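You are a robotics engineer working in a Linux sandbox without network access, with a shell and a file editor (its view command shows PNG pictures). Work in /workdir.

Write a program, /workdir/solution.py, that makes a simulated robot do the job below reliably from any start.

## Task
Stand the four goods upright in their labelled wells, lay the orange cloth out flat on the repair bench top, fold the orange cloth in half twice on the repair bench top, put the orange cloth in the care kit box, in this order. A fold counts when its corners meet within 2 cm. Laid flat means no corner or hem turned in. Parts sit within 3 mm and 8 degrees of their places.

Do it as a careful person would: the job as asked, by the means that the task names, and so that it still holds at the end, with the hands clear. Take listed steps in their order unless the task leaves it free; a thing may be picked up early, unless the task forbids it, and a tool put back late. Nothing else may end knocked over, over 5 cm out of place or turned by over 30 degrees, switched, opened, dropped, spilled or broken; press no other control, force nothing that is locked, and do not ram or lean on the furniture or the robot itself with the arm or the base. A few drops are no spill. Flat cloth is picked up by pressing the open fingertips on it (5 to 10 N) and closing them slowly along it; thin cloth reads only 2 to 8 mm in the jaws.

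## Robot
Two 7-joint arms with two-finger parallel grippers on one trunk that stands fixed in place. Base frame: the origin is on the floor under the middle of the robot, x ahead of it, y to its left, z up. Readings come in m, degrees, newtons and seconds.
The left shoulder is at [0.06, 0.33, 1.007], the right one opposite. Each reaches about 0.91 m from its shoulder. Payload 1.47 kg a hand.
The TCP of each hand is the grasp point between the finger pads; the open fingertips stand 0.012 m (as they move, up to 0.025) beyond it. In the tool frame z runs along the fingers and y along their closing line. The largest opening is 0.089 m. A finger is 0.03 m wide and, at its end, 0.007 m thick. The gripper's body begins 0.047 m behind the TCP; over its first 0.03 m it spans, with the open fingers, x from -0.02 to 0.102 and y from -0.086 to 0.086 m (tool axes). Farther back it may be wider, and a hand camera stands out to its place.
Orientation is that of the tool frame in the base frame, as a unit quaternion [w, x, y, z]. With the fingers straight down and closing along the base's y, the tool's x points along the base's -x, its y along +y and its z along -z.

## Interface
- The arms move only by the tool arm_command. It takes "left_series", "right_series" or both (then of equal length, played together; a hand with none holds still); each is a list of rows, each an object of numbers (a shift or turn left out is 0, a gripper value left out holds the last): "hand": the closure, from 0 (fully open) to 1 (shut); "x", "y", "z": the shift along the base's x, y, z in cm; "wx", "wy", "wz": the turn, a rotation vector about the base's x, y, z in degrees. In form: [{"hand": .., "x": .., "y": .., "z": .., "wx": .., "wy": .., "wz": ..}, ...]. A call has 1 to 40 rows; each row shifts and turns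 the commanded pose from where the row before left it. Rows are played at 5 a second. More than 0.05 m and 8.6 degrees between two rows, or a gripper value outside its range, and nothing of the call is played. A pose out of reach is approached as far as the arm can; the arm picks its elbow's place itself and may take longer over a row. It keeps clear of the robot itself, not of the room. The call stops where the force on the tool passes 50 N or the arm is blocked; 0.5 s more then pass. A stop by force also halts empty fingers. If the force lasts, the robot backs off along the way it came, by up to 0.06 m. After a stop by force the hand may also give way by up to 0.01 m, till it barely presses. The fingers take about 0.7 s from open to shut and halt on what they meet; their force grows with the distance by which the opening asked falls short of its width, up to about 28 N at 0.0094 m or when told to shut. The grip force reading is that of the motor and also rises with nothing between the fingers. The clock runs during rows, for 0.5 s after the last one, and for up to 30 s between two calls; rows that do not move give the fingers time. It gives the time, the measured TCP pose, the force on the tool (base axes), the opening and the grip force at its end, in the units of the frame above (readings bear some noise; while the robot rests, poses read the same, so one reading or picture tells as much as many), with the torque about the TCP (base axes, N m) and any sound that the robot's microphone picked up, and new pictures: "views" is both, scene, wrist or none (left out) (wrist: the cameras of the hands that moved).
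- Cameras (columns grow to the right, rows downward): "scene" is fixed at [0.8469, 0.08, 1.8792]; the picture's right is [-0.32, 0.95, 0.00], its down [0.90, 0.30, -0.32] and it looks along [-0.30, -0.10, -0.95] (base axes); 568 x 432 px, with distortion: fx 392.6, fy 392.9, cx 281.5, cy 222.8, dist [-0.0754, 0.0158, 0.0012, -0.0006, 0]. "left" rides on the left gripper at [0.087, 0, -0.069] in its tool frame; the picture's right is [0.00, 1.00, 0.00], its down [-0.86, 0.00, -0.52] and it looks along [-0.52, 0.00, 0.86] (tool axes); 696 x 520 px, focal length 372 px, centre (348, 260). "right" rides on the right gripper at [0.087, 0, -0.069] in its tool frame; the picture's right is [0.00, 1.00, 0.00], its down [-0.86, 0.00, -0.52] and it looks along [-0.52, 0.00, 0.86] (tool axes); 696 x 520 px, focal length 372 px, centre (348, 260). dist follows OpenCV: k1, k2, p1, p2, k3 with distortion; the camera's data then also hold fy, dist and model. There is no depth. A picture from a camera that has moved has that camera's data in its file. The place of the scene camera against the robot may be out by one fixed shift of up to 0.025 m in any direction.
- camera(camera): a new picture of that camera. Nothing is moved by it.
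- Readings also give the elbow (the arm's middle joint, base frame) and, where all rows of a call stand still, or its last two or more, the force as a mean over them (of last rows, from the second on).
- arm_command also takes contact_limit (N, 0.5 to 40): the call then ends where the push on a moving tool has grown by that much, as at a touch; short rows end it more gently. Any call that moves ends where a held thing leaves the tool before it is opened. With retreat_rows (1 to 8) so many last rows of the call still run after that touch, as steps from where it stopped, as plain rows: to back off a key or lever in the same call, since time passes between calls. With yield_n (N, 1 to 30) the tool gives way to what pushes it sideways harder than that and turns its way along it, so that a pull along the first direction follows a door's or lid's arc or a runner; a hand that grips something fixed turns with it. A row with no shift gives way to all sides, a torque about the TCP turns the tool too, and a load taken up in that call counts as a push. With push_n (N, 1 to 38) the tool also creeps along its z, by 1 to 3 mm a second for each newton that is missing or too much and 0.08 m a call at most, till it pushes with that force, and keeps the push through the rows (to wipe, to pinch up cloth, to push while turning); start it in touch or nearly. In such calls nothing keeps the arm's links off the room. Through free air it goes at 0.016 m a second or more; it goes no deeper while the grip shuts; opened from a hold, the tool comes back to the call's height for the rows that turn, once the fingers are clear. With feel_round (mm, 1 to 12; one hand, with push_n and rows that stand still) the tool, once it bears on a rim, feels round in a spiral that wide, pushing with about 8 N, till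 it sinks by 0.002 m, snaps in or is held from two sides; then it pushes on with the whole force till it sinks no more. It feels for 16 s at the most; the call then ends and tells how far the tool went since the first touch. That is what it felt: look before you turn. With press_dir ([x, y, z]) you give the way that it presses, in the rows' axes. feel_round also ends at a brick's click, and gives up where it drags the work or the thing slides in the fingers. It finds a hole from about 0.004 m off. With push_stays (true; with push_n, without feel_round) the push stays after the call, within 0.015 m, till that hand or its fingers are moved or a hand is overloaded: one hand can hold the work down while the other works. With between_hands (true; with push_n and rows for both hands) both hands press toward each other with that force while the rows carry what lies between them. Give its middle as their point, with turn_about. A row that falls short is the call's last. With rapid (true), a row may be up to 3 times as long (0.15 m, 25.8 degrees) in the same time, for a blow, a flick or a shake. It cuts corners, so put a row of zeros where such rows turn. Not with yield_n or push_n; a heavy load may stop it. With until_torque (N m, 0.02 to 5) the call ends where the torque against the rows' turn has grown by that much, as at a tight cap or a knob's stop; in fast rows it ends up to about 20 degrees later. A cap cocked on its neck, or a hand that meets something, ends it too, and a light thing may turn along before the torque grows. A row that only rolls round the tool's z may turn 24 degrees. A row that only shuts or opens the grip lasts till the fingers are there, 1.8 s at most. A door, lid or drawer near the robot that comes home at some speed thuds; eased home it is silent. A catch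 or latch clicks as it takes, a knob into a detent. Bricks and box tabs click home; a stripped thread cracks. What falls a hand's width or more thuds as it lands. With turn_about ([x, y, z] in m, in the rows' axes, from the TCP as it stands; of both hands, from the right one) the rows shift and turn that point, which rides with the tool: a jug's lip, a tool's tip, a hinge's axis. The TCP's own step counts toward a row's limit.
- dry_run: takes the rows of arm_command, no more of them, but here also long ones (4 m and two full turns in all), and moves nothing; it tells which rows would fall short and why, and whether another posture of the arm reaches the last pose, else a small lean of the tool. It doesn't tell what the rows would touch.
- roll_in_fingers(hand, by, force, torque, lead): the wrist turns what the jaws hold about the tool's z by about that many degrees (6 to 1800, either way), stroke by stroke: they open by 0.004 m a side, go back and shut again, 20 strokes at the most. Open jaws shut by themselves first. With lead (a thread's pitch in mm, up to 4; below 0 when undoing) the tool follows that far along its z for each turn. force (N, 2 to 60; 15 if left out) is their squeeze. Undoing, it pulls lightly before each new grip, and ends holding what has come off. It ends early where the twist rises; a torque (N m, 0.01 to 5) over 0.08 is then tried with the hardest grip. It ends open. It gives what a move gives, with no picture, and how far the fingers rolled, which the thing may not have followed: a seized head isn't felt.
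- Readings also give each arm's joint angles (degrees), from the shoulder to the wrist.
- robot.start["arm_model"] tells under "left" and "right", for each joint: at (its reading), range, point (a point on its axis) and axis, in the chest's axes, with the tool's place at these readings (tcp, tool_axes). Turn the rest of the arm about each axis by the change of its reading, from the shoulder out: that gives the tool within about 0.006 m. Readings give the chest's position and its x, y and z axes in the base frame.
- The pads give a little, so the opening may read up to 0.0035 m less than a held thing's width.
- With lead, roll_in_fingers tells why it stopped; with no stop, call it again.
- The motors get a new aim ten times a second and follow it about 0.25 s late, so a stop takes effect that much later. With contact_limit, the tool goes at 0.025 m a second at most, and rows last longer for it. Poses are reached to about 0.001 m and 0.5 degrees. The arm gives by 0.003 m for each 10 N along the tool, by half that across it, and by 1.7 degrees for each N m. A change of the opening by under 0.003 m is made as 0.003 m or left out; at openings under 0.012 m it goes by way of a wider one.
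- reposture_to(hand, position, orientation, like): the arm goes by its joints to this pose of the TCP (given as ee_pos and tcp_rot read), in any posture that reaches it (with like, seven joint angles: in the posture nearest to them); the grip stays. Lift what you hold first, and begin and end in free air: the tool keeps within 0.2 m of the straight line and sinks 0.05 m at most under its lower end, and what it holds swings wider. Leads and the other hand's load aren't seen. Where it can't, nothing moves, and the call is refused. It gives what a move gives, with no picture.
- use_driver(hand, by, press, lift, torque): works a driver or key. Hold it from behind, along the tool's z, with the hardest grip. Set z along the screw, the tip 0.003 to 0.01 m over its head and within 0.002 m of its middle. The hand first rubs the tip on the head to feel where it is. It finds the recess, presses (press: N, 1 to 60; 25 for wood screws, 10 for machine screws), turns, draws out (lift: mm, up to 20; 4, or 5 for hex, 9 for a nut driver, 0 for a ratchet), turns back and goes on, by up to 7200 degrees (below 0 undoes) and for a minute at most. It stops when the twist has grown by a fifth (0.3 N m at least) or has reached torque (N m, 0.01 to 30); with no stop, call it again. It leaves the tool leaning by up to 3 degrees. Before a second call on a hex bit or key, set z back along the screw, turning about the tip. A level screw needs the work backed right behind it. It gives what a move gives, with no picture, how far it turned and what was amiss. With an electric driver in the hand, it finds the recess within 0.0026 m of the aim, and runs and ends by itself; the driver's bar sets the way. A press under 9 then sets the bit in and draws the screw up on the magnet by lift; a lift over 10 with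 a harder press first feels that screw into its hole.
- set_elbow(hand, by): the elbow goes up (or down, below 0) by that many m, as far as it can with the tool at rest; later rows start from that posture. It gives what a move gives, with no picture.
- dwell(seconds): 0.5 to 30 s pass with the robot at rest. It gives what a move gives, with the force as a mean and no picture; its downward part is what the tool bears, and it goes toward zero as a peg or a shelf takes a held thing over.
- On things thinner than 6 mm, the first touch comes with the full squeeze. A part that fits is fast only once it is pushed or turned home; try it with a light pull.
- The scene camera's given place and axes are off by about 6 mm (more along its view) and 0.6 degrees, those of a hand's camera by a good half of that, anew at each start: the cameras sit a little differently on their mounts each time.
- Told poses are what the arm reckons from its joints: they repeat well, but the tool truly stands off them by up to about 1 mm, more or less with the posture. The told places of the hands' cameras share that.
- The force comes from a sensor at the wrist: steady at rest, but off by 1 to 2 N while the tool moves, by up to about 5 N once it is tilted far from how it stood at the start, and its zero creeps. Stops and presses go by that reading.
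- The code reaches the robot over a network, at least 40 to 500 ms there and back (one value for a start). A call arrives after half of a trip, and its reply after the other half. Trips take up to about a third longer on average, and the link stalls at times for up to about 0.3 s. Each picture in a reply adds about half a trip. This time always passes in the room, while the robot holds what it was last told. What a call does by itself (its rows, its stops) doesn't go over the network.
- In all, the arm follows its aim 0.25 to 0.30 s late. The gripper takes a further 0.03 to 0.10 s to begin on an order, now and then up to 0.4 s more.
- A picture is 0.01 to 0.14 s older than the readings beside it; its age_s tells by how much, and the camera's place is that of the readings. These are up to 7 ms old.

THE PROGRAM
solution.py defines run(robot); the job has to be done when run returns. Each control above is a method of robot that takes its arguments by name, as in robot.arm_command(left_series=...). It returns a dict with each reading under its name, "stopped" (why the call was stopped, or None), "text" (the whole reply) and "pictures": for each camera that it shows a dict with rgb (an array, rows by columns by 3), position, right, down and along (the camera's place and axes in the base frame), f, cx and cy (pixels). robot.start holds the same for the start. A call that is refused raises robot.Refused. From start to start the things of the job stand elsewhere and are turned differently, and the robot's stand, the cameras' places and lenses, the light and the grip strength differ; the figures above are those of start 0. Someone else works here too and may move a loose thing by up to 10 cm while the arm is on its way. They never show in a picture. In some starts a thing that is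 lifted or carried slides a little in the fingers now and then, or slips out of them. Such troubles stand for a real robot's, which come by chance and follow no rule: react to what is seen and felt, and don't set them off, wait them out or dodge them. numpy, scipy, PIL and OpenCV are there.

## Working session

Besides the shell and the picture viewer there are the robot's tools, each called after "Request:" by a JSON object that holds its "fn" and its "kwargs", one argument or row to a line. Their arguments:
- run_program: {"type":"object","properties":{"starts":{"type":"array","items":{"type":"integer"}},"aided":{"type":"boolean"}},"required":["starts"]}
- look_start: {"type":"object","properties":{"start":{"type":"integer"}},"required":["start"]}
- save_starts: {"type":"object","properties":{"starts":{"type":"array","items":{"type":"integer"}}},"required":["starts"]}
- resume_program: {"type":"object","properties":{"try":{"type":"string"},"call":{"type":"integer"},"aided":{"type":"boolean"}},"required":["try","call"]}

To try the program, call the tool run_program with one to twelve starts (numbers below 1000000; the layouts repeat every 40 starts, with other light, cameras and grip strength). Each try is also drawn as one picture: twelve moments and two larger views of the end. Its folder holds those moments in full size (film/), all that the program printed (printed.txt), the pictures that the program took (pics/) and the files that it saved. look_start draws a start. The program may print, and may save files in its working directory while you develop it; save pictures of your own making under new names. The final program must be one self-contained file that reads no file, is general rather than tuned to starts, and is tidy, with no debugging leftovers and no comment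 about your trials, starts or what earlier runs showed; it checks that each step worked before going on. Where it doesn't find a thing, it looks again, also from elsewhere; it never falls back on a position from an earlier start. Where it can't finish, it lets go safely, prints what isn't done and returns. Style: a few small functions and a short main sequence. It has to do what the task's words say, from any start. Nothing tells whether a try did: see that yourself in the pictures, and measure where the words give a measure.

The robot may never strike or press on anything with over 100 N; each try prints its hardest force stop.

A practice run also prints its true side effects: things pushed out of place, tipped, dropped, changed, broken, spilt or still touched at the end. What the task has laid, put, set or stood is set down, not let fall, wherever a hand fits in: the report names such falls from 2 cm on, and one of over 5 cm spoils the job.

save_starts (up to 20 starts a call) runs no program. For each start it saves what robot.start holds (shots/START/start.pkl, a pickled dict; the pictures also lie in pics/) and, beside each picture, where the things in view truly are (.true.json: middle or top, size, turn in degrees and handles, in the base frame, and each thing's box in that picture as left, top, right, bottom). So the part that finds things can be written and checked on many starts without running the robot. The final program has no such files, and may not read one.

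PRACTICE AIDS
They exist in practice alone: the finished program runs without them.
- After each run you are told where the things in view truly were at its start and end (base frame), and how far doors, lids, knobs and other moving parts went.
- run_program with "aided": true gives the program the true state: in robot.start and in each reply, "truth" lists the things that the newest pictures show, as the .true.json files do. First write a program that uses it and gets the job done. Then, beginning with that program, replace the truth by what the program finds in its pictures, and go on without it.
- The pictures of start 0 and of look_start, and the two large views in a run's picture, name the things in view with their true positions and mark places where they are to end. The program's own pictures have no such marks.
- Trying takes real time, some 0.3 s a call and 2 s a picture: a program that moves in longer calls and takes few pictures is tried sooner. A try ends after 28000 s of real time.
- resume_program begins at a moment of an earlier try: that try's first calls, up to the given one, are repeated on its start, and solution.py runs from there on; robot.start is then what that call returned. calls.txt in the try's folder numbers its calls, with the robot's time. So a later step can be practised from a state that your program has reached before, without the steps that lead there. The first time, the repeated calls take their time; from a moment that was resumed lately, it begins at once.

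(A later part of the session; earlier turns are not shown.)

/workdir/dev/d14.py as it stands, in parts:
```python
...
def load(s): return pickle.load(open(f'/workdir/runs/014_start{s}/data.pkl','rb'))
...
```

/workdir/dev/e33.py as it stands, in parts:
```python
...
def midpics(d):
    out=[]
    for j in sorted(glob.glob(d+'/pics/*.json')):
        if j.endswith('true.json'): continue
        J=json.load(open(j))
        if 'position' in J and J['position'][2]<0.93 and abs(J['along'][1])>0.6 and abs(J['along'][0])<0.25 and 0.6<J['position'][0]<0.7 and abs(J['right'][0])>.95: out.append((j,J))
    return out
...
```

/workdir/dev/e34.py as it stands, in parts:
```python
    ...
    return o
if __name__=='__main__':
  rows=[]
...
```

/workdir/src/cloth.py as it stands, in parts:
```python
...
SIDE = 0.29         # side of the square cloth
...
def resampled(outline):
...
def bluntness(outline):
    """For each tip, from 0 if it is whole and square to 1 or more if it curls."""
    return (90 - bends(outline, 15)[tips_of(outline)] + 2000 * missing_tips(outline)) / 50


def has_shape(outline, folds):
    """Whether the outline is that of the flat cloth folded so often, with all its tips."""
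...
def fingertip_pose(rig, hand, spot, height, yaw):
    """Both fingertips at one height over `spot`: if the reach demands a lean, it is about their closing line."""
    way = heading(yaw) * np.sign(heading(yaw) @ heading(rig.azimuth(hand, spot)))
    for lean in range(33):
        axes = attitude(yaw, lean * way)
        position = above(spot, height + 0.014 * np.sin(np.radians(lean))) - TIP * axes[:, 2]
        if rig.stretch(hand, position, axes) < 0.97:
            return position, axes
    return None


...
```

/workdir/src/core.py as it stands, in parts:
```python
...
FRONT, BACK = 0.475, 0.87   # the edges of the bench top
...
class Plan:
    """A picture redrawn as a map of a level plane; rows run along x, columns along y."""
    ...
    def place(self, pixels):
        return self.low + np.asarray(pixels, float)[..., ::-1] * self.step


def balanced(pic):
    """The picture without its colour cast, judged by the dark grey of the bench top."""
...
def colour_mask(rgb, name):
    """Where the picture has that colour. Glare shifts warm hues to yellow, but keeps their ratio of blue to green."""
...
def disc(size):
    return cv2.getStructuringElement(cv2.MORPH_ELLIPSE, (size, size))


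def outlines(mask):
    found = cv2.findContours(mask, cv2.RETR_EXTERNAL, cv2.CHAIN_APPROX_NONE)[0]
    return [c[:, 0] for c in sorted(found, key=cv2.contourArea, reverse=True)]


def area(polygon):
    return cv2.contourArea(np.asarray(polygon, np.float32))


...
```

Request:
{"fn": "run_program", "kwargs": {
  "starts": [133,134,135,136,137,138,139,140,141,142,143,144]
}}

```text
start 133: the program ran to its end; ended at 834 s after 333 calls; force stops 0; side effects: none; picture: runs/045_start133/film.png
truly, at the start (base frame, m): screen spray middle [0.69, -0.277, 0.774], turned 86.0 degrees; green tube of cotton buds middle [0.584, -0.157, 0.801], turned 1.0 degrees; red dust brush middle [0.589, -0.346, 0.815], turned -96.0 degrees; yellow felt squeegee middle [0.581, -0.413, 0.802], turned -96.0 degrees; orange cloth middle [0.581, 0.023, 0.779], its own corners [[0.545, 0.006, 0.761], [0.627, -0.084, 0.761], [0.541, -0.037, 0.773], [0.594, 0.13, 0.761]], 22% lying open; repair bench top top [0.825, 0.26, 0.76], turned -90.0 degrees; care kit box top [0.615, 0.28, 0.764], turned -90.0 degrees; bagged phone case middle [0.587, -0.823, 0.903], turned 160.0 degrees; bagged phone case middle [0.625, -0.823, 0.903], turned 160.0 degrees; bagged phone case middle [0.663, -0.823, 0.903], turned 160.0 degrees; care kit box middle [0.65, 0.28, 0.773], turned -90.0 degrees
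truly, at the end (base frame, m): screen spray middle [0.757, 0.355, 0.812], turned -35.0 degrees; green tube of cotton buds middle [0.758, 0.311, 0.805], turned 51.0 degrees; red dust brush middle [0.758, 0.272, 0.813], turned -49.0 degrees; yellow felt squeegee middle [0.758, 0.214, 0.8], turned -90.0 degrees; orange cloth middle [0.628, 0.271, 0.767], its own corners [[0.68, 0.355, 0.766], [0.688, 0.351, 0.766], [0.686, 0.35, 0.765], [0.677, 0.357, 0.767]], 27% lying open; repair bench top top [0.825, 0.26, 0.76], turned -90.0 degrees; care kit box top [0.621, 0.276, 0.764], turned -90.0 degrees; goods stand middle [0.592, -0.323, 0.771], turned -96.0 degrees; care kit box middle [0.656, 0.276, 0.773], turned -90.0 degrees; phone main board middle [0.84, 0.26, 0.761], turned -78.0 degrees; job card middle [0.795, 0.5, 0.76], turned -90.0 degrees; screen cleaning sponge middle [0.9, 0.39, 0.77]
truly, parts that move: heating plate knob turns from 0 (shut) to 120 (open) degrees: 0 at the start, 0 to 0 on the way, 0 at the end; holder jaw slides from 0 (shut) to 45 (open) mm: 0 at the start, 0 to 0 on the way, 0 at the end; holder clamp knob turns from 0 (shut) to 5400 (open) degrees: 0 at the start, 0 to 0 on the way, 0 at the end
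The goods stand in their wells.
The cloth lies folded in the box.

start 134: the program ran to its end; ended at 1950 s after 755 calls; force stops 0; side effects: none; picture: runs/045_start134/film.png
truly, at the start (base frame, m): screen spray middle [0.693, -0.149, 0.808], turned 49.0 degrees; green tube of cotton buds middle [0.504, -0.353, 0.801], turned 100.0 degrees; red dust brush middle [0.57, -0.333, 0.815], turned -90.0 degrees; yellow felt squeegee middle [0.57, -0.401, 0.802], turned -90.0 degrees; orange cloth middle [0.604, 0.043, 0.78], its own corners [[0.573, 0.009, 0.761], [0.661, -0.053, 0.761], [0.599, -0.037, 0.787], [0.622, 0.167, 0.775]], 24% lying open; repair bench top top [0.825, 0.26, 0.76], turned -90.0 degrees; care kit box top [0.615, 0.28, 0.764], turned -90.0 degrees; goods stand middle [0.57, -0.315, 0.771], turned -90.0 degrees
truly, at the end (base frame, m): screen spray middle [0.749, 0.36, 0.812], turned 83.0 degrees; green tube of cotton buds middle [0.749, 0.316, 0.805], turned 151.0 degrees; red dust brush middle [0.749, 0.278, 0.813], turned 63.0 degrees; yellow felt squeegee middle [0.751, 0.219, 0.8], turned -90.0 degrees; orange cloth middle [0.64, -0.073, 0.761], its own corners [[0.495, -0.218, 0.766], [0.495, 0.071, 0.761], [0.775, 0.07, 0.775], [0.776, -0.203, 0.768]], 98% lying open; repair bench top top [0.825, 0.26, 0.76], turned -90.0 degrees; care kit box top [0.614, 0.28, 0.764], turned -90.0 degrees; goods stand middle [0.573, -0.31, 0.772], turned -90.0 degrees; care kit box middle [0.649, 0.281, 0.773], turned -90.0 degrees; phone main board middle [0.84, 0.26, 0.761], turned -78.0 degrees; job card middle [0.795, 0.5, 0.76], turned -90.0 degrees; screen cleaning sponge middle [0.9, 0.39, 0.77]
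truly, parts that move: heating plate knob turns from 0 (shut) to 120 (open) degrees: 0 at the start, 0 to 0 on the way, 0 at the end; holder jaw slides from 0 (shut) to 45 (open) mm: 0 at the start, 0 to 0 on the way, 0 at the end; tweezers leg turns from 0 (shut) to 5 (open) degrees: -0 at the start, -0 to -0 on the way, -0 at the end; holder clamp knob turns from 0 (shut) to 5400 (open) degrees: 0 at the start, 0 to 0 on the way, 0 at the end
Not done: fold and pack cloth (it takes too long)
The goods stand in their wells.
Not done: the cloth is not folded and in the box.

start 135: the program ran to its end; ended at 2159 s after 796 calls; force stops 0; side effects: none; picture: runs/045_start135/film.png
truly, at the start (base frame, m): screen spray middle [0.692, -0.261, 0.808], turned 20.0 degrees; green tube of cotton buds middle [0.506, -0.354, 0.801], turned -122.0 degrees; red dust brush middle [0.57, -0.383, 0.815], turned -90.0 degrees; yellow felt squeegee middle [0.57, -0.451, 0.802], turned -90.0 degrees; orange cloth middle [0.648, -0.056, 0.783], its own corners [[0.604, -0.063, 0.761], [0.667, -0.157, 0.761], [0.608, -0.116, 0.764], [0.666, 0.042, 0.761]], 21% lying open; repair bench top top [0.825, 0.21, 0.76], turned -90.0 degrees; care kit box top [0.615, 0.23, 0.764], turned -90.0 degrees; goods stand middle [0.57, -0.365, 0.771], turned -90.0 degrees
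truly, at the end (base frame, m): screen spray middle [0.759, 0.304, 0.812], turned 49.0 degrees; green tube of cotton buds middle [0.758, 0.261, 0.805], turned -61.0 degrees; red dust brush middle [0.758, 0.223, 0.813], turned -33.0 degrees; yellow felt squeegee middle [0.759, 0.164, 0.8], turned -90.0 degrees; orange cloth middle [0.636, 0.213, 0.769], its own corners [[0.685, 0.299, 0.776], [0.682, 0.298, 0.777], [0.694, 0.286, 0.769], [0.696, 0.285, 0.765]], 26% lying open; repair bench top top [0.825, 0.21, 0.76], turned -90.0 degrees; care kit box top [0.621, 0.227, 0.764], turned -90.0 degrees; goods stand middle [0.572, -0.364, 0.771], turned -90.0 degrees; care kit box middle [0.657, 0.227, 0.773], turned -90.0 degrees; phone main board middle [0.84, 0.21, 0.761], turned -78.0 degrees; job card middle [0.795, 0.45, 0.76], turned -90.0 degrees; screen cleaning sponge middle [0.9, 0.34, 0.77]
truly, parts that move: holder jaw slides from 0 (shut) to 45 (open) mm: 0 at the start, 0 to 0 on the way, 0 at the end; heating plate knob turns from 0 (shut) to 120 (open) degrees: 0 at the start, 0 to 0 on the way, 0 at the end; holder clamp knob turns from 0 (shut) to 5400 (open) degrees: 0 at the start, 0 to 0 on the way, 0 at the end
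The goods stand in their wells.
The cloth lies folded in the box.

start 136: the program ran to its end; ended at 808 s after 321 calls; force stops 0; side effects: none; picture: runs/045_start136/film.png
truly, at the start (base frame, m): screen spray middle [0.605, -0.413, 0.814], turned -103.0 degrees; green tube of cotton buds middle [0.675, -0.134, 0.801], turned -55.0 degrees; red dust brush middle [0.56, -0.346, 0.815], turned -88.0 degrees; yellow felt squeegee middle [0.562, -0.414, 0.802], turned -88.0 degrees; orange cloth middle [0.647, 0.046, 0.783], its own corners [[0.605, 0.036, 0.761], [0.66, -0.052, 0.761], [0.59, -0.006, 0.761], [0.676, 0.148, 0.761]], 23% lying open; repair bench top top [0.825, 0.26, 0.76], turned -90.0 degrees; care kit box top [0.615, 0.28, 0.764], turned -90.0 degrees; goods stand middle [0.559, -0.328, 0.771], turned -88.0 degrees
truly, at the end (base frame, m): screen spray middle [0.752, 0.36, 0.812], turned -11.0 degrees; green tube of cotton buds middle [0.752, 0.316, 0.805], turned 63.0 degrees; red dust brush middle [0.753, 0.278, 0.813], turned -44.0 degrees; yellow felt squeegee middle [0.754, 0.22, 0.8], turned -89.0 degrees; orange cloth middle [0.625, 0.276, 0.767], its own corners [[0.675, 0.363, 0.767], [0.683, 0.355, 0.765], [0.682, 0.356, 0.765], [0.671, 0.364, 0.768]], 27% lying open; repair bench top top [0.825, 0.26, 0.76], turned -90.0 degrees; care kit box top [0.617, 0.28, 0.764], turned -90.0 degrees; goods stand middle [0.56, -0.324, 0.771], turned -88.0 degrees; care kit box middle [0.652, 0.281, 0.773], turned -90.0 degrees; phone main board middle [0.84, 0.26, 0.761], turned -78.0 degrees; job card middle [0.795, 0.5, 0.76], turned -90.0 degrees; screen cleaning sponge middle [0.9, 0.39, 0.77]
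truly, parts that move: heating plate knob turns from 0 (shut) to 120 (open) degrees: 0 at the start, 0 to 0 on the way, 0 at the end; tweezers leg turns from 0 (shut) to 5 (open) degrees: -0 at the start, -0 to -0 on the way, -0 at the end; holder jaw slides from 0 (shut) to 45 (open) mm: 0 at the start, 0 to 0 on the way, 0 at the end; holder clamp knob turns from 0 (shut) to 5400 (open) degrees: 0 at the start, 0 to 0 on the way, 0 at the end
The goods stand in their wells.
The cloth lies folded in the box.

start 137: the program ran to its end; ended at 2129 s after 774 calls; force stops 0; side effects: none; picture: runs/045_start137/film.png
truly, at the start (base frame, m): screen spray middle [0.724, -0.357, 0.814], turned 127.0 degrees; green tube of cotton buds middle [0.53, -0.163, 0.801], turned -178.0 degrees; red dust brush middle [0.685, -0.304, 0.815], turned -90.0 degrees; yellow felt squeegee middle [0.684, -0.372, 0.802], turned -90.0 degrees; orange cloth middle [0.651, 0.04, 0.777], its own corners [[0.608, 0.039, 0.761], [0.631, -0.069, 0.761], [0.583, 0.012, 0.772], [0.743, 0.099, 0.761]], 24% lying open; repair bench top top [0.825, 0.26, 0.76], turned -90.0 degrees; care kit box top [0.615, 0.28, 0.764], turned -90.0 degrees; bagged phone case middle [0.587, -0.823, 0.903], turned 160.0 degrees; bagged phone case middle [0.625, -0.823, 0.903], turned 160.0 degrees; care kit box middle [0.65, 0.28, 0.773], turned -90.0 degrees; bagged phone case middle [0.663, -0.823, 0.903], turned 160.0 degrees; bagged phone case middle [0.701, -0.823, 0.903], turned 160.0 degrees
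truly, at the end (base frame, m): screen spray middle [0.752, 0.356, 0.812], turned -168.0 degrees; green tube of cotton buds middle [0.753, 0.311, 0.805], turned -44.0 degrees; red dust brush middle [0.754, 0.273, 0.813], turned -24.0 degrees; yellow felt squeegee middle [0.755, 0.215, 0.8], turned -89.0 degrees; orange cloth middle [0.625, 0.267, 0.768], its own corners [[0.675, 0.354, 0.771], [0.682, 0.35, 0.769], [0.682, 0.344, 0.765], [0.667, 0.329, 0.766]], 27% lying open; repair bench top top [0.825, 0.26, 0.76], turned -90.0 degrees; care kit box top [0.617, 0.275, 0.764], turned -89.0 degrees; care kit box middle [0.652, 0.276, 0.773], turned -89.0 degrees; goods stand middle [0.685, -0.285, 0.771], turned -91.0 degrees; phone main board middle [0.84, 0.26, 0.761], turned -78.0 degrees; job card middle [0.795, 0.5, 0.76], turned -90.0 degrees; screen cleaning sponge middle [0.9, 0.39, 0.77]
truly, parts that move: holder clamp knob turns from 0 (shut) to 5400 (open) degrees: 0 at the start, 0 to 0 on the way, 0 at the end; tweezers leg turns from 0 (shut) to 5 (open) degrees: -0 at the start, -0 to -0 on the way, -0 at the end; heating plate knob turns from 0 (shut) to 120 (open) degrees: 0 at the start, 0 to 0 on the way, 0 at the end; holder jaw slides from 0 (shut) to 45 (open) mm: 0 at the start, 0 to 0 on the way, 0 at the end
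The goods stand in their wells.
The cloth lies folded in the box.

start 138: the program ran to its end; ended at 887 s after 365 calls; force stops 0; side effects: none; picture: runs/045_start138/film.png
truly, at the start (base frame, m): screen spray middle [0.532, -0.125, 0.808], turned 36.0 degrees; green tube of cotton buds middle [0.647, -0.161, 0.801], turned 107.0 degrees; red dust brush middle [0.57, -0.333, 0.815], turned -90.0 degrees; yellow felt squeegee middle [0.57, -0.401, 0.802], turned -90.0 degrees; orange cloth middle [0.642, -0.025, 0.779], its own corners [[0.602, -0.04, 0.761], [0.675, -0.128, 0.761], [0.596, -0.068, 0.766], [0.635, 0.105, 0.761]], 25% lying open; repair bench top top [0.825, 0.26, 0.76], turned -90.0 degrees; care kit box top [0.615, 0.28, 0.764], turned -90.0 degrees; care kit box middle [0.65, 0.28, 0.773], turned -90.0 degrees; goods stand middle [0.57, -0.315, 0.771], turned -90.0 degrees
truly, at the end (base frame, m): screen spray middle [0.759, 0.358, 0.812], turned 73.0 degrees; green tube of cotton buds middle [0.759, 0.314, 0.805], turned -97.0 degrees; red dust brush middle [0.759, 0.276, 0.813], turned -43.0 degrees; yellow felt squeegee middle [0.757, 0.217, 0.8], turned -90.0 degrees; orange cloth middle [0.629, 0.275, 0.767], its own corners [[0.689, 0.353, 0.766], [0.686, 0.355, 0.766], [0.685, 0.353, 0.765], [0.684, 0.354, 0.767]], 26% lying open; repair bench top top [0.825, 0.26, 0.76], turned -90.0 degrees; care kit box top [0.621, 0.28, 0.764], turned -90.0 degrees; goods stand middle [0.57, -0.315, 0.771], turned -90.0 degrees; care kit box middle [0.657, 0.28, 0.773], turned -90.0 degrees; phone main board middle [0.84, 0.26, 0.761], turned -78.0 degrees; job card middle [0.795, 0.5, 0.76], turned -90.0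 degrees; screen cleaning sponge middle [0.9, 0.39, 0.77]
truly, parts that move: heating plate knob turns from 0 (shut) to 120 (open) degrees: 0 at the start, 0 to 0 on the way, 0 at the end; holder jaw slides from 0 (shut) to 45 (open) mm: 0 at the start, 0 to 0 on the way, 0 at the end; holder clamp knob turns from 0 (shut) to 5400 (open) degrees: 0 at the start, 0 to 0 on the way, 0 at the end
The goods stand in their wells.
The cloth lies folded in the box.

start 139: the program ran to its end; ended at 831 s after 351 calls; force stops 0; side effects: none; picture: runs/045_start139/film.png
truly, at the start (base frame, m): screen spray middle [0.636, -0.412, 0.808], turned -132.0 degrees; green tube of cotton buds middle [0.548, -0.336, 0.801], turned -101.0 degrees; red dust brush middle [0.697, -0.217, 0.815], turned -94.0 degrees; yellow felt squeegee middle [0.692, -0.285, 0.802], turned -94.0 degrees; orange cloth middle [0.571, -0.022, 0.783], its own corners [[0.539, -0.044, 0.773], [0.6, -0.094, 0.761], [0.531, -0.048, 0.767], [0.579, 0.095, 0.761]], 20% lying open; repair bench top top [0.825, 0.26, 0.76], turned -90.0 degrees; care kit box top [0.615, 0.28, 0.764], turned -90.0 degrees; bagged phone case middle [0.587, -0.823, 0.903], turned 160.0 degrees; bagged phone case middle [0.625, -0.823, 0.903], turned 160.0 degrees; care kit box middle [0.65, 0.28, 0.773], turned -90.0 degrees; bagged phone case middle [0.663, -0.823, 0.903], turned 160.0 degrees
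truly, at the end (base frame, m): screen spray middle [0.754, 0.359, 0.812], turned -143.0 degrees; green tube of cotton buds middle [0.754, 0.315, 0.805], turned -45.0 degrees; red dust brush middle [0.754, 0.276, 0.813], turned -49.0 degrees; yellow felt squeegee middle [0.754, 0.218, 0.8], turned -90.0 degrees; orange cloth middle [0.625, 0.275, 0.768], its own corners [[0.689, 0.357, 0.768], [0.671, 0.359, 0.772], [0.676, 0.356, 0.765], [0.674, 0.356, 0.77]], 27% lying open; repair bench top top [0.825, 0.26, 0.76], turned -90.0 degrees; care kit box top [0.617, 0.279, 0.764], turned -90.0 degrees; care kit box middle [0.653, 0.279, 0.773], turned -90.0 degrees; goods stand middle [0.699, -0.196, 0.771], turned -95.0 degrees; phone main board middle [0.84, 0.26, 0.761], turned -78.0 degrees; job card middle [0.795, 0.5, 0.76], turned -90.0 degrees; screen cleaning sponge middle [0.9, 0.39, 0.77]
truly, parts that move: holder clamp knob turns from 0 (shut) to 5400 (open) degrees: 0 at the start, 0 to 0 on the way, 0 at the end; tweezers leg turns from 0 (shut) to 5 (open) degrees: -0 at the start, -0 to -0 on the way, -0 at the end; holder jaw slides from 0 (shut) to 45 (open) mm: 0 at the start, 0 to 0 on the way, 0 at the end
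The goods stand in their wells.
The cloth lies folded in the box.

start 140: the program ran to its end; ended at 1261 s after 418 calls; force stops 0; side effects: none; picture: runs/045_start140/film.png
truly, at the start (base frame, m): screen spray middle [0.736, -0.403, 0.774], turned -108.0 degrees; green tube of cotton buds middle [0.516, -0.411, 0.801], turned 39.0 degrees; red dust brush middle [0.648, -0.37, 0.815], turned -104.0 degrees; yellow felt squeegee middle [0.631, -0.436, 0.802], turned -104.0 degrees; orange cloth middle [0.664, -0.144, 0.779], its own corners [[0.612, -0.174, 0.761], [0.699, -0.201, 0.761], [0.638, -0.209, 0.794], [0.639, -0.017, 0.761]], 20% lying open; repair bench top top [0.825, 0.16, 0.76], turned -90.0 degrees; care kit box top [0.615, 0.18, 0.764], turned -90.0 degrees; care kit box middle [0.65, 0.18, 0.773], turned -90.0 degrees; bagged phone case middle [0.587, -0.923, 0.903], turned 160.0 degrees
truly, at the end (base frame, m): screen spray middle [0.754, 0.252, 0.812], turned -144.0 degrees; green tube of cotton buds middle [0.757, 0.209, 0.805], turned 91.0 degrees; red dust brush middle [0.758, 0.17, 0.813], turned 25.0 degrees; yellow felt squeegee middle [0.762, 0.114, 0.8], turned -88.0 degrees; orange cloth middle [0.628, 0.169, 0.767], its own corners [[0.683, 0.25, 0.765], [0.682, 0.249, 0.766], [0.681, 0.253, 0.767], [0.678, 0.253, 0.77]], 26% lying open; repair bench top top [0.825, 0.16, 0.76], turned -90.0 degrees; care kit box top [0.621, 0.172, 0.764], turned -88.0 degrees; care kit box middle [0.657, 0.173, 0.773], turned -88.0 degrees; goods stand middle [0.652, -0.354, 0.771], turned -105.0 degrees; phone main board middle [0.84, 0.16, 0.761], turned -78.0 degrees; job card middle [0.795, 0.4,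 0.76], turned -90.0 degrees; screen cleaning sponge middle [0.9, 0.29, 0.77]
truly, parts that move: heating plate knob turns from 0 (shut) to 120 (open) degrees: 0 at the start, 0 to 0 on the way, 0 at the end; holder clamp knob turns from 0 (shut) to 5400 (open) degrees: 0 at the start, 0 to 0 on the way, 0 at the end; tweezers leg turns from 0 (shut) to 5 (open) degrees: -0 at the start, -0 to -0 on the way, -0 at the end; holder jaw slides from 0 (shut) to 45 (open) mm: 0 at the start, 0 to 0 on the way, 0 at the end
The goods stand in their wells.
The cloth lies folded in the box.

start 141: the program ran to its end; ended at 787 s after 311 calls; force stops 0; side effects: none; picture: runs/045_start141/film.png
truly, at the start (base frame, m): screen spray middle [0.694, -0.173, 0.808], turned 121.0 degrees; green tube of cotton buds middle [0.627, -0.272, 0.801], turned 125.0 degrees; red dust brush middle [0.54, -0.274, 0.815], turned -89.0 degrees; yellow felt squeegee middle [0.542, -0.342, 0.802], turned -89.0 degrees; orange cloth middle [0.557, -0.008, 0.782], its own corners [[0.505, -0.013, 0.761], [0.536, -0.128, 0.761], [0.502, -0.057, 0.78], [0.603, 0.09, 0.761]], 22% lying open; repair bench top top [0.825, 0.26, 0.76], turned -90.0 degrees; care kit box top [0.615, 0.28, 0.764], turned -90.0 degrees; bagged phone case middle [0.587, -0.823, 0.903], turned 160.0 degrees; care kit box middle [0.65, 0.28, 0.773], turned -90.0 degrees; bagged phone case middle [0.625, -0.823, 0.903], turned 160.0 degrees; bagged phone case middle [0.663, -0.823, 0.903], turned 160.0 degrees; bagged phone case middle [0.701, -0.823, 0.903], turned 160.0 degrees
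truly, at the end (base frame, m): screen spray middle [0.759, 0.359, 0.812], turned 158.0 degrees; green tube of cotton buds middle [0.759, 0.315, 0.805], turned -159.0 degrees; red dust brush middle [0.759, 0.277, 0.813], turned -40.0 degrees; yellow felt squeegee middle [0.759, 0.218, 0.8], turned -90.0 degrees; orange cloth middle [0.628, 0.274, 0.767], its own corners [[0.688, 0.356, 0.767], [0.686, 0.355, 0.766], [0.689, 0.347, 0.765], [0.681, 0.357, 0.768]], 26% lying open; repair bench top top [0.825, 0.26, 0.76], turned -90.0 degrees; care kit box top [0.622, 0.28, 0.764], turned -90.0 degrees; care kit box middle [0.657, 0.28, 0.773], turned -90.0 degrees; goods stand middle [0.541, -0.255, 0.771], turned -89.0 degrees; phone main board middle [0.84, 0.26, 0.761], turned -78.0 degrees; job card middle [0.795, 0.5, 0.76], turned -90.0 degrees; screen cleaning sponge middle [0.9, 0.39, 0.77]
truly, parts that move: holder clamp knob turns from 0 (shut) to 5400 (open) degrees: 0 at the start, 0 to 0 on the way, 0 at the end; holder jaw slides from 0 (shut) to 45 (open) mm: 0 at the start, 0 to 0 on the way, 0 at the end; heating plate knob turns from 0 (shut) to 120 (open) degrees: 0 at the start, 0 to 0 on the way, 0 at the end
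The goods stand in their wells.
The cloth lies folded in the box.

start 142: the program ran to its end; ended at 1037 s after 431 calls; force stops 0; side effects: none; picture: runs/045_start142/film.png
truly, at the start (base frame, m): screen spray middle [0.607, -0.258, 0.814], turned -115.0 degrees; green tube of cotton buds middle [0.669, -0.398, 0.801], turned -117.0 degrees; red dust brush middle [0.566, -0.3, 0.815], turned -88.0 degrees; yellow felt squeegee middle [0.568, -0.368, 0.802], turned -88.0 degrees; orange cloth middle [0.69, 0.017, 0.78], its own corners [[0.637, 0.01, 0.761], [0.686, -0.077, 0.761], [0.628, -0.026, 0.77], [0.72, 0.133, 0.761]], 21% lying open; repair bench top top [0.825, 0.26, 0.76], turned -90.0 degrees; care kit box top [0.615, 0.28, 0.764], turned -90.0 degrees; bagged phone case middle [0.587, -0.823, 0.903], turned 160.0 degrees; bagged phone case middle [0.625, -0.823, 0.903], turned 160.0 degrees; bagged phone case middle [0.663, -0.823, 0.903], turned 160.0 degrees; care kit box middle [0.65, 0.28, 0.773], turned -90.0 degrees; bagged phone case middle [0.701, -0.823, 0.903], turned 160.0 degrees
truly, at the end (base frame, m): screen spray middle [0.753, 0.358, 0.812], turned -53.0 degrees; green tube of cotton buds middle [0.754, 0.314, 0.805], turned 27.0 degrees; red dust brush middle [0.754, 0.277, 0.813], turned -178.0 degrees; yellow felt squeegee middle [0.753, 0.219, 0.8], turned -90.0 degrees; orange cloth middle [0.625, 0.278, 0.767], its own corners [[0.686, 0.359, 0.765], [0.684, 0.356, 0.765], [0.677, 0.357, 0.768], [0.683, 0.357, 0.767]], 26% lying open; repair bench top top [0.825, 0.26, 0.76], turned -90.0 degrees; care kit box top [0.617, 0.28, 0.764], turned -90.0 degrees; care kit box middle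 [0.652, 0.28, 0.773], turned -90.0 degrees; goods stand middle [0.568, -0.278, 0.771], turned -88.0 degrees; phone main board middle [0.84, 0.26, 0.761], turned -78.0 degrees; job card middle [0.795, 0.5, 0.76], turned -90.0 degrees; screen cleaning sponge middle [0.9, 0.39, 0.77]
truly, parts that move: heating plate knob turns from 0 (shut) to 120 (open) degrees: 0 at the start, 0 to 0 on the way, 0 at the end; holder jaw slides from 0 (shut) to 45 (open) mm: 0 at the start, 0 to 0 on the way, 0 at the end; holder clamp knob turns from 0 (shut) to 5400 (open) degrees: 0 at the start, 0 to 0 on the way, 0 at the end
The goods stand in their wells.
The cloth lies folded in the box.

start 143: the program ran to its end; ended at 775 s after 321 calls; force stops 0; side effects: none; picture: runs/045_start143/film.png
truly, at the start (base frame, m): screen spray middle [0.536, -0.229, 0.808], turned -2.0 degrees; green tube of cotton buds middle [0.621, -0.219, 0.801], turned -50.0 degrees; red dust brush middle [0.57, -0.433, 0.815], turned -90.0 degrees; yellow felt squeegee middle [0.57, -0.501, 0.802], turned -90.0 degrees; orange cloth middle [0.593, -0.065, 0.779], its own corners [[0.555, -0.079, 0.761], [0.602, -0.161, 0.761], [0.523, -0.131, 0.761], [0.606, 0.069, 0.76]], 30% lying open; repair bench top top [0.825, 0.16, 0.76], turned -90.0 degrees; care kit box top [0.615, 0.18, 0.764], turned -90.0 degrees; care kit box middle [0.65, 0.18, 0.773], turned -90.0 degrees; goods stand middle [0.57, -0.415, 0.771], turned -90.0 degrees
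truly, at the end (base frame, m): screen spray middle [0.751, 0.259, 0.812], turned 47.0 degrees; green tube of cotton buds middle [0.753, 0.214, 0.805], turned -8.0 degrees; red dust brush middle [0.753, 0.175, 0.813], turned -17.0 degrees; yellow felt squeegee middle [0.755, 0.119, 0.8], turned -90.0 degrees; orange cloth middle [0.626, 0.171, 0.767], its own corners [[0.679, 0.253, 0.768], [0.684, 0.251, 0.768], [0.683, 0.246, 0.765], [0.674, 0.256, 0.769]], 27% lying open; care kit box top [0.616, 0.18, 0.764], turned -90.0 degrees; goods stand middle [0.57, -0.416, 0.771], turned -90.0 degrees; care kit box middle [0.651, 0.18, 0.773], turned -90.0 degrees; phone main board middle [0.84, 0.16, 0.761], turned -78.0 degrees; job card middle [0.795, 0.4, 0.76], turned -90.0 degrees; screen cleaning sponge middle [0.9, 0.29, 0.77]
truly, parts that move: heating plate knob turns from 0 (shut) to 120 (open) degrees: 0 at the start, 0 to 0 on the way, 0 at the end; holder jaw slides from 0 (shut) to 45 (open) mm: 0 at the start, 0 to 0 on the way, 0 at the end; holder clamp knob turns from 0 (shut) to 5400 (open) degrees: 0 at the start, 0 to 0 on the way, 0 at the end
The goods stand in their wells.
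The cloth lies folded in the box.

start 144: the program ran to its end; ended at 841 s after 360 calls; force stops 0; side effects: none; picture: runs/045_start144/film.png
truly, at the start (base frame, m): screen spray middle [0.501, -0.44, 0.808], turned 171.0 degrees; green tube of cotton buds middle [0.708, -0.299, 0.801], turned -116.0 degrees; red dust brush middle [0.583, -0.383, 0.815], turned -91.0 degrees; yellow felt squeegee middle [0.582, -0.451, 0.802], turned -91.0 degrees; orange cloth middle [0.596, -0.066, 0.782], its own corners [[0.554, -0.089, 0.761], [0.62, -0.149, 0.761], [0.562, -0.089, 0.782], [0.613, 0.066, 0.761]], 20% lying open; repair bench top top [0.825, 0.21, 0.76], turned -90.0 degrees; care kit box top [0.615, 0.23, 0.764], turned -90.0 degrees; goods stand middle [0.583, -0.365, 0.771], turned -91.0 degrees; care kit box middle [0.65, 0.23, 0.773], turned -90.0 degrees
truly, at the end (base frame, m): screen spray middle [0.754, 0.311, 0.812], turned -113.0 degrees; green tube of cotton buds middle [0.754, 0.265, 0.805], turned -79.0 degrees; red dust brush middle [0.753, 0.229, 0.813], turned -55.0 degrees; yellow felt squeegee middle [0.755, 0.17, 0.8], turned -90.0 degrees; orange cloth middle [0.622, 0.225, 0.767], its own corners [[0.683, 0.305, 0.765], [0.679, 0.306, 0.766], [0.679, 0.302, 0.765], [0.678, 0.305, 0.774]], 26% lying open; repair bench top top [0.825, 0.21, 0.76], turned -90.0 degrees; care kit box top [0.617, 0.232, 0.764], turned -90.0 degrees; goods stand middle [0.583, -0.365, 0.771], turned -91.0 degrees; care kit box middle [0.653, 0.232, 0.773], turned -90.0 degrees; phone main board middle [0.84, 0.21, 0.761], turned -78.0 degrees; job card middle [0.795, 0.45, 0.76], turned -90.0 degrees; screen cleaning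 sponge middle [0.9, 0.34, 0.77]
truly, parts that move: heating plate knob turns from 0 (shut) to 120 (open) degrees: 0 at the start, 0 to 0 on the way, 0 at the end; holder clamp knob turns from 0 (shut) to 5400 (open) degrees: 0 at the start, 0 to 0 on the way, 0 at the end; holder jaw slides from 0 (shut) to 45 (open) mm: 0 at the start, 0 to 0 on the way, 0 at the end
The goods stand in their wells.
The cloth lies folded in the box.
```

```bash
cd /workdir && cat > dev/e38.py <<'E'
# top-down cloth views of an unaided run, rebuilt from pics/
import sys,json,glob
for f in 'core see goods cloth'.split(): exec(open(f'/workdir/src/{f}.py').read())
def log(*a): pass
def views(d):
    for j in sorted(glob.glob(d+'/pics/*.json'),key=lambda j:int(j.split('/')[-1].split('_')[0])):
        if 'scene' in j or 'true' in j: continue
        J={k:np.array(v) for k,v in json.load(open(j)).items()}; n=int(j.split('/')[-1].split('_')[0])
        if J['position'][2]<0.95 and abs(J['along'][1])>0.6 and abs(J['along'][0])<0.25 and 0.6<J['position'][0]<0.7 and abs(J['right'][0])>.95: yield n,'mid',J,j
        if J['position'][2]>1.2 and abs(J['right'][1])>.98 and n>100: yield n,'top',J,j
def outline_of(J,j):
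    pic=dict(J,rgb=cv2.imread(j[:-5]+'.png')[...,::-1].copy()); pic['rgb']=balanced(pic); y=J['position'][1]
    plan=Plan(pic,(FRONT-.075,y-.35),(.93,y+.35),.002)
    mask=cv2.morphologyEx(colour_mask(plan.rgb,'orange'),cv2.MORPH_CLOSE,disc(15))
    found=[o for o in outlines(cv2.morphologyEx(mask,cv2.MORPH_OPEN,disc(3))) if plan.place(o.mean(0))[0]<BACK]
    return plan,(resampled(plan.place(found[0])) if found and area(found[0])>3000 else None)
if __name__=='__main__':
    ims=[];mid=False; S=int(sys.argv[2])
    for n,k,J,j in views(sys.argv[1]):
        if k=='mid': mid=True; continue
        if abs(J['position'][1]+.03)>.17: continue
        plan,o=outline_of(J,j)
        if o is None: continue
        im=cv2.resize(plan.rgb[30:440,145:555],(S,S),interpolation=cv2.INTER_AREA)
        t='%d %.2f'%(n,area(o)/SIDE**2)+(' FOLD' if mid else ''); mid=False
        cv2.putText(im,t,(2,11),0,.4,(0,255,0))
        if area(o)>.85*SIDE**2: cv2.putText(im,' '.join('%d'%round(10*b) for b in bluntness(o))+' S'*bool(has_shape(o,0)),(2,S-4),0,.4,(0,255,0))
        ims.append(im)
    C=1600//S; ims+=[np.zeros_like(ims[0])]*(-len(ims)%C)
    cv2.imwrite('/workdir/v/'+(sys.argv[3:] or ['m'])[0]+'.png',np.vstack([np.hstack(ims[i:i+C]) for i in range(0,len(ims),C)])[...,::-1])
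E
python3 dev/e38.py runs/045_start134 200 a; python3 dev/e38.py runs/045_start135 200 b; python3 dev/e38.py runs/045_start137 200 c
```

```text
(no output)
```

View /workdir/v/a.png

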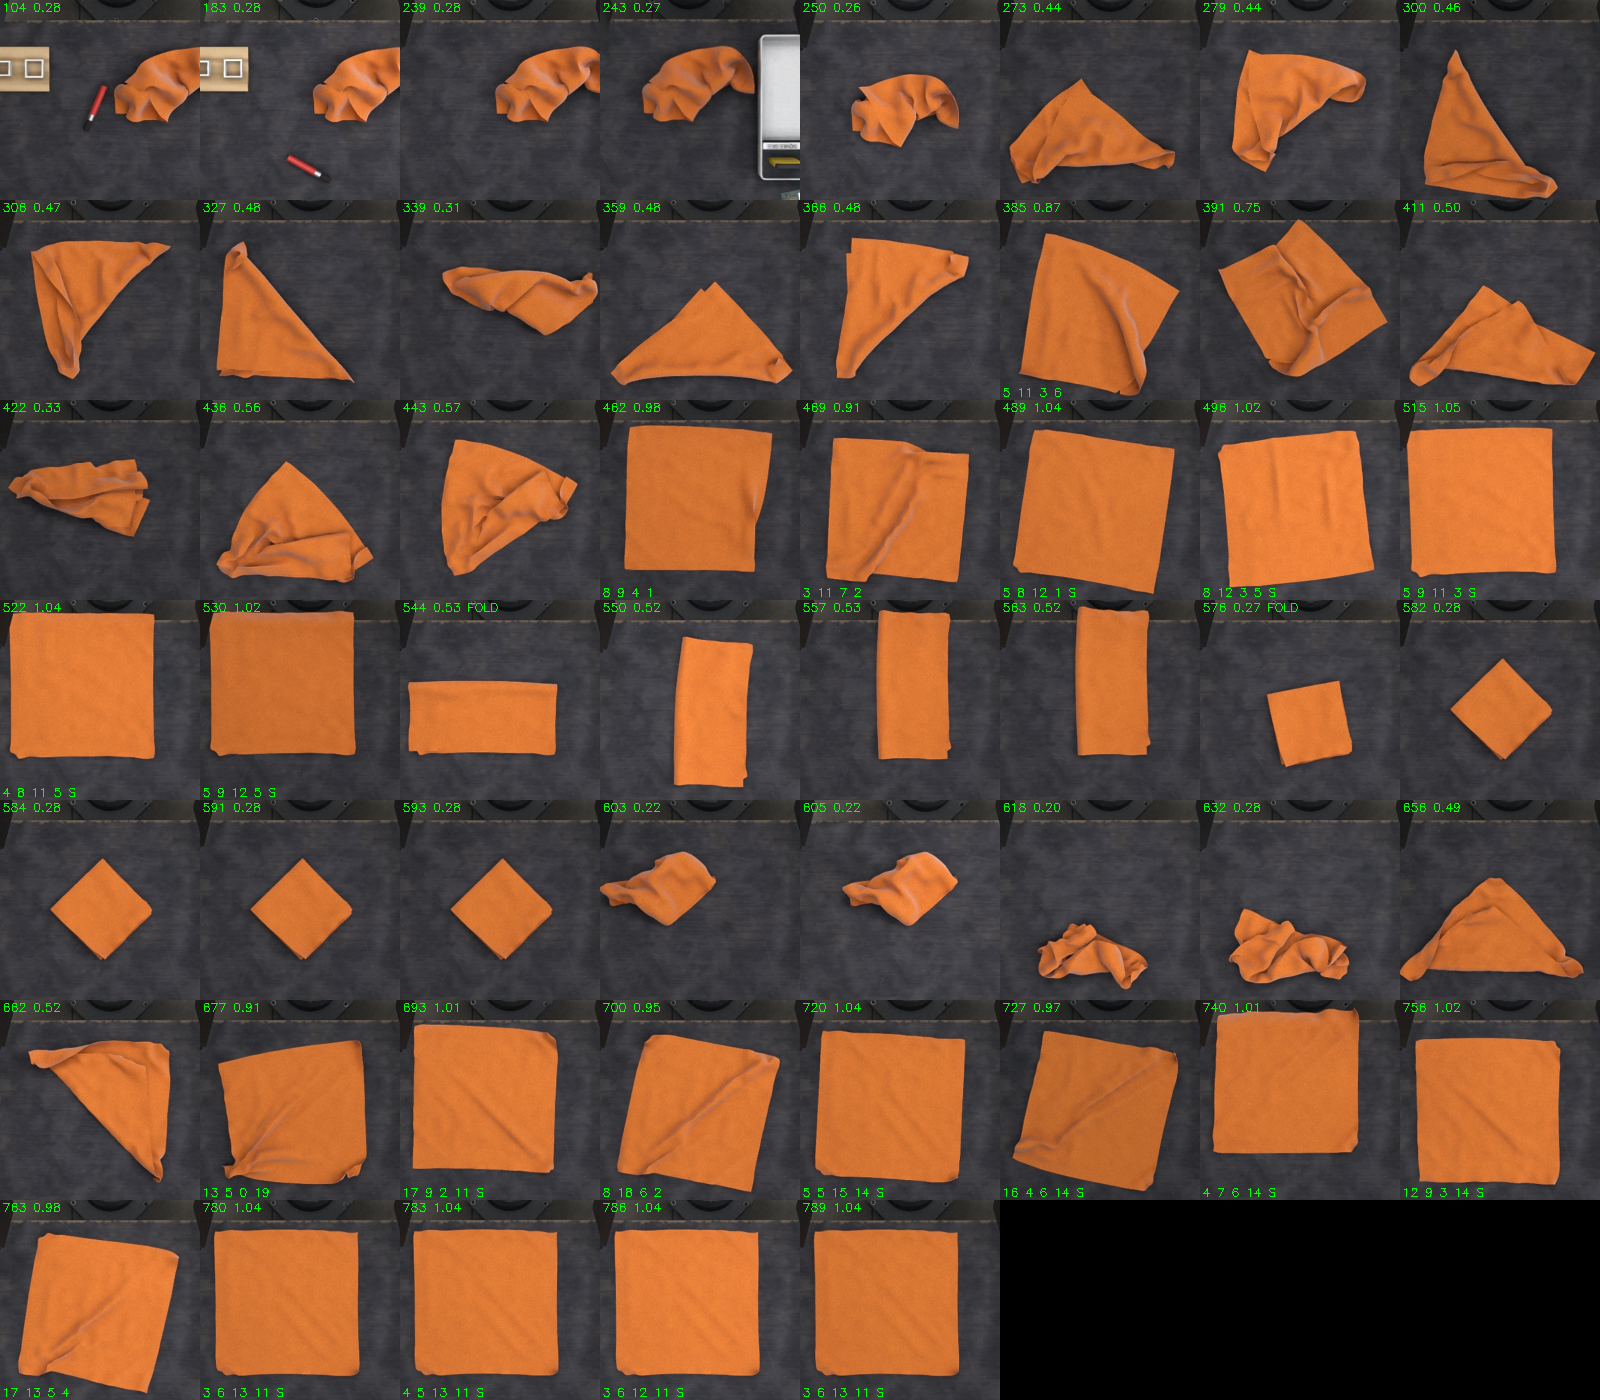

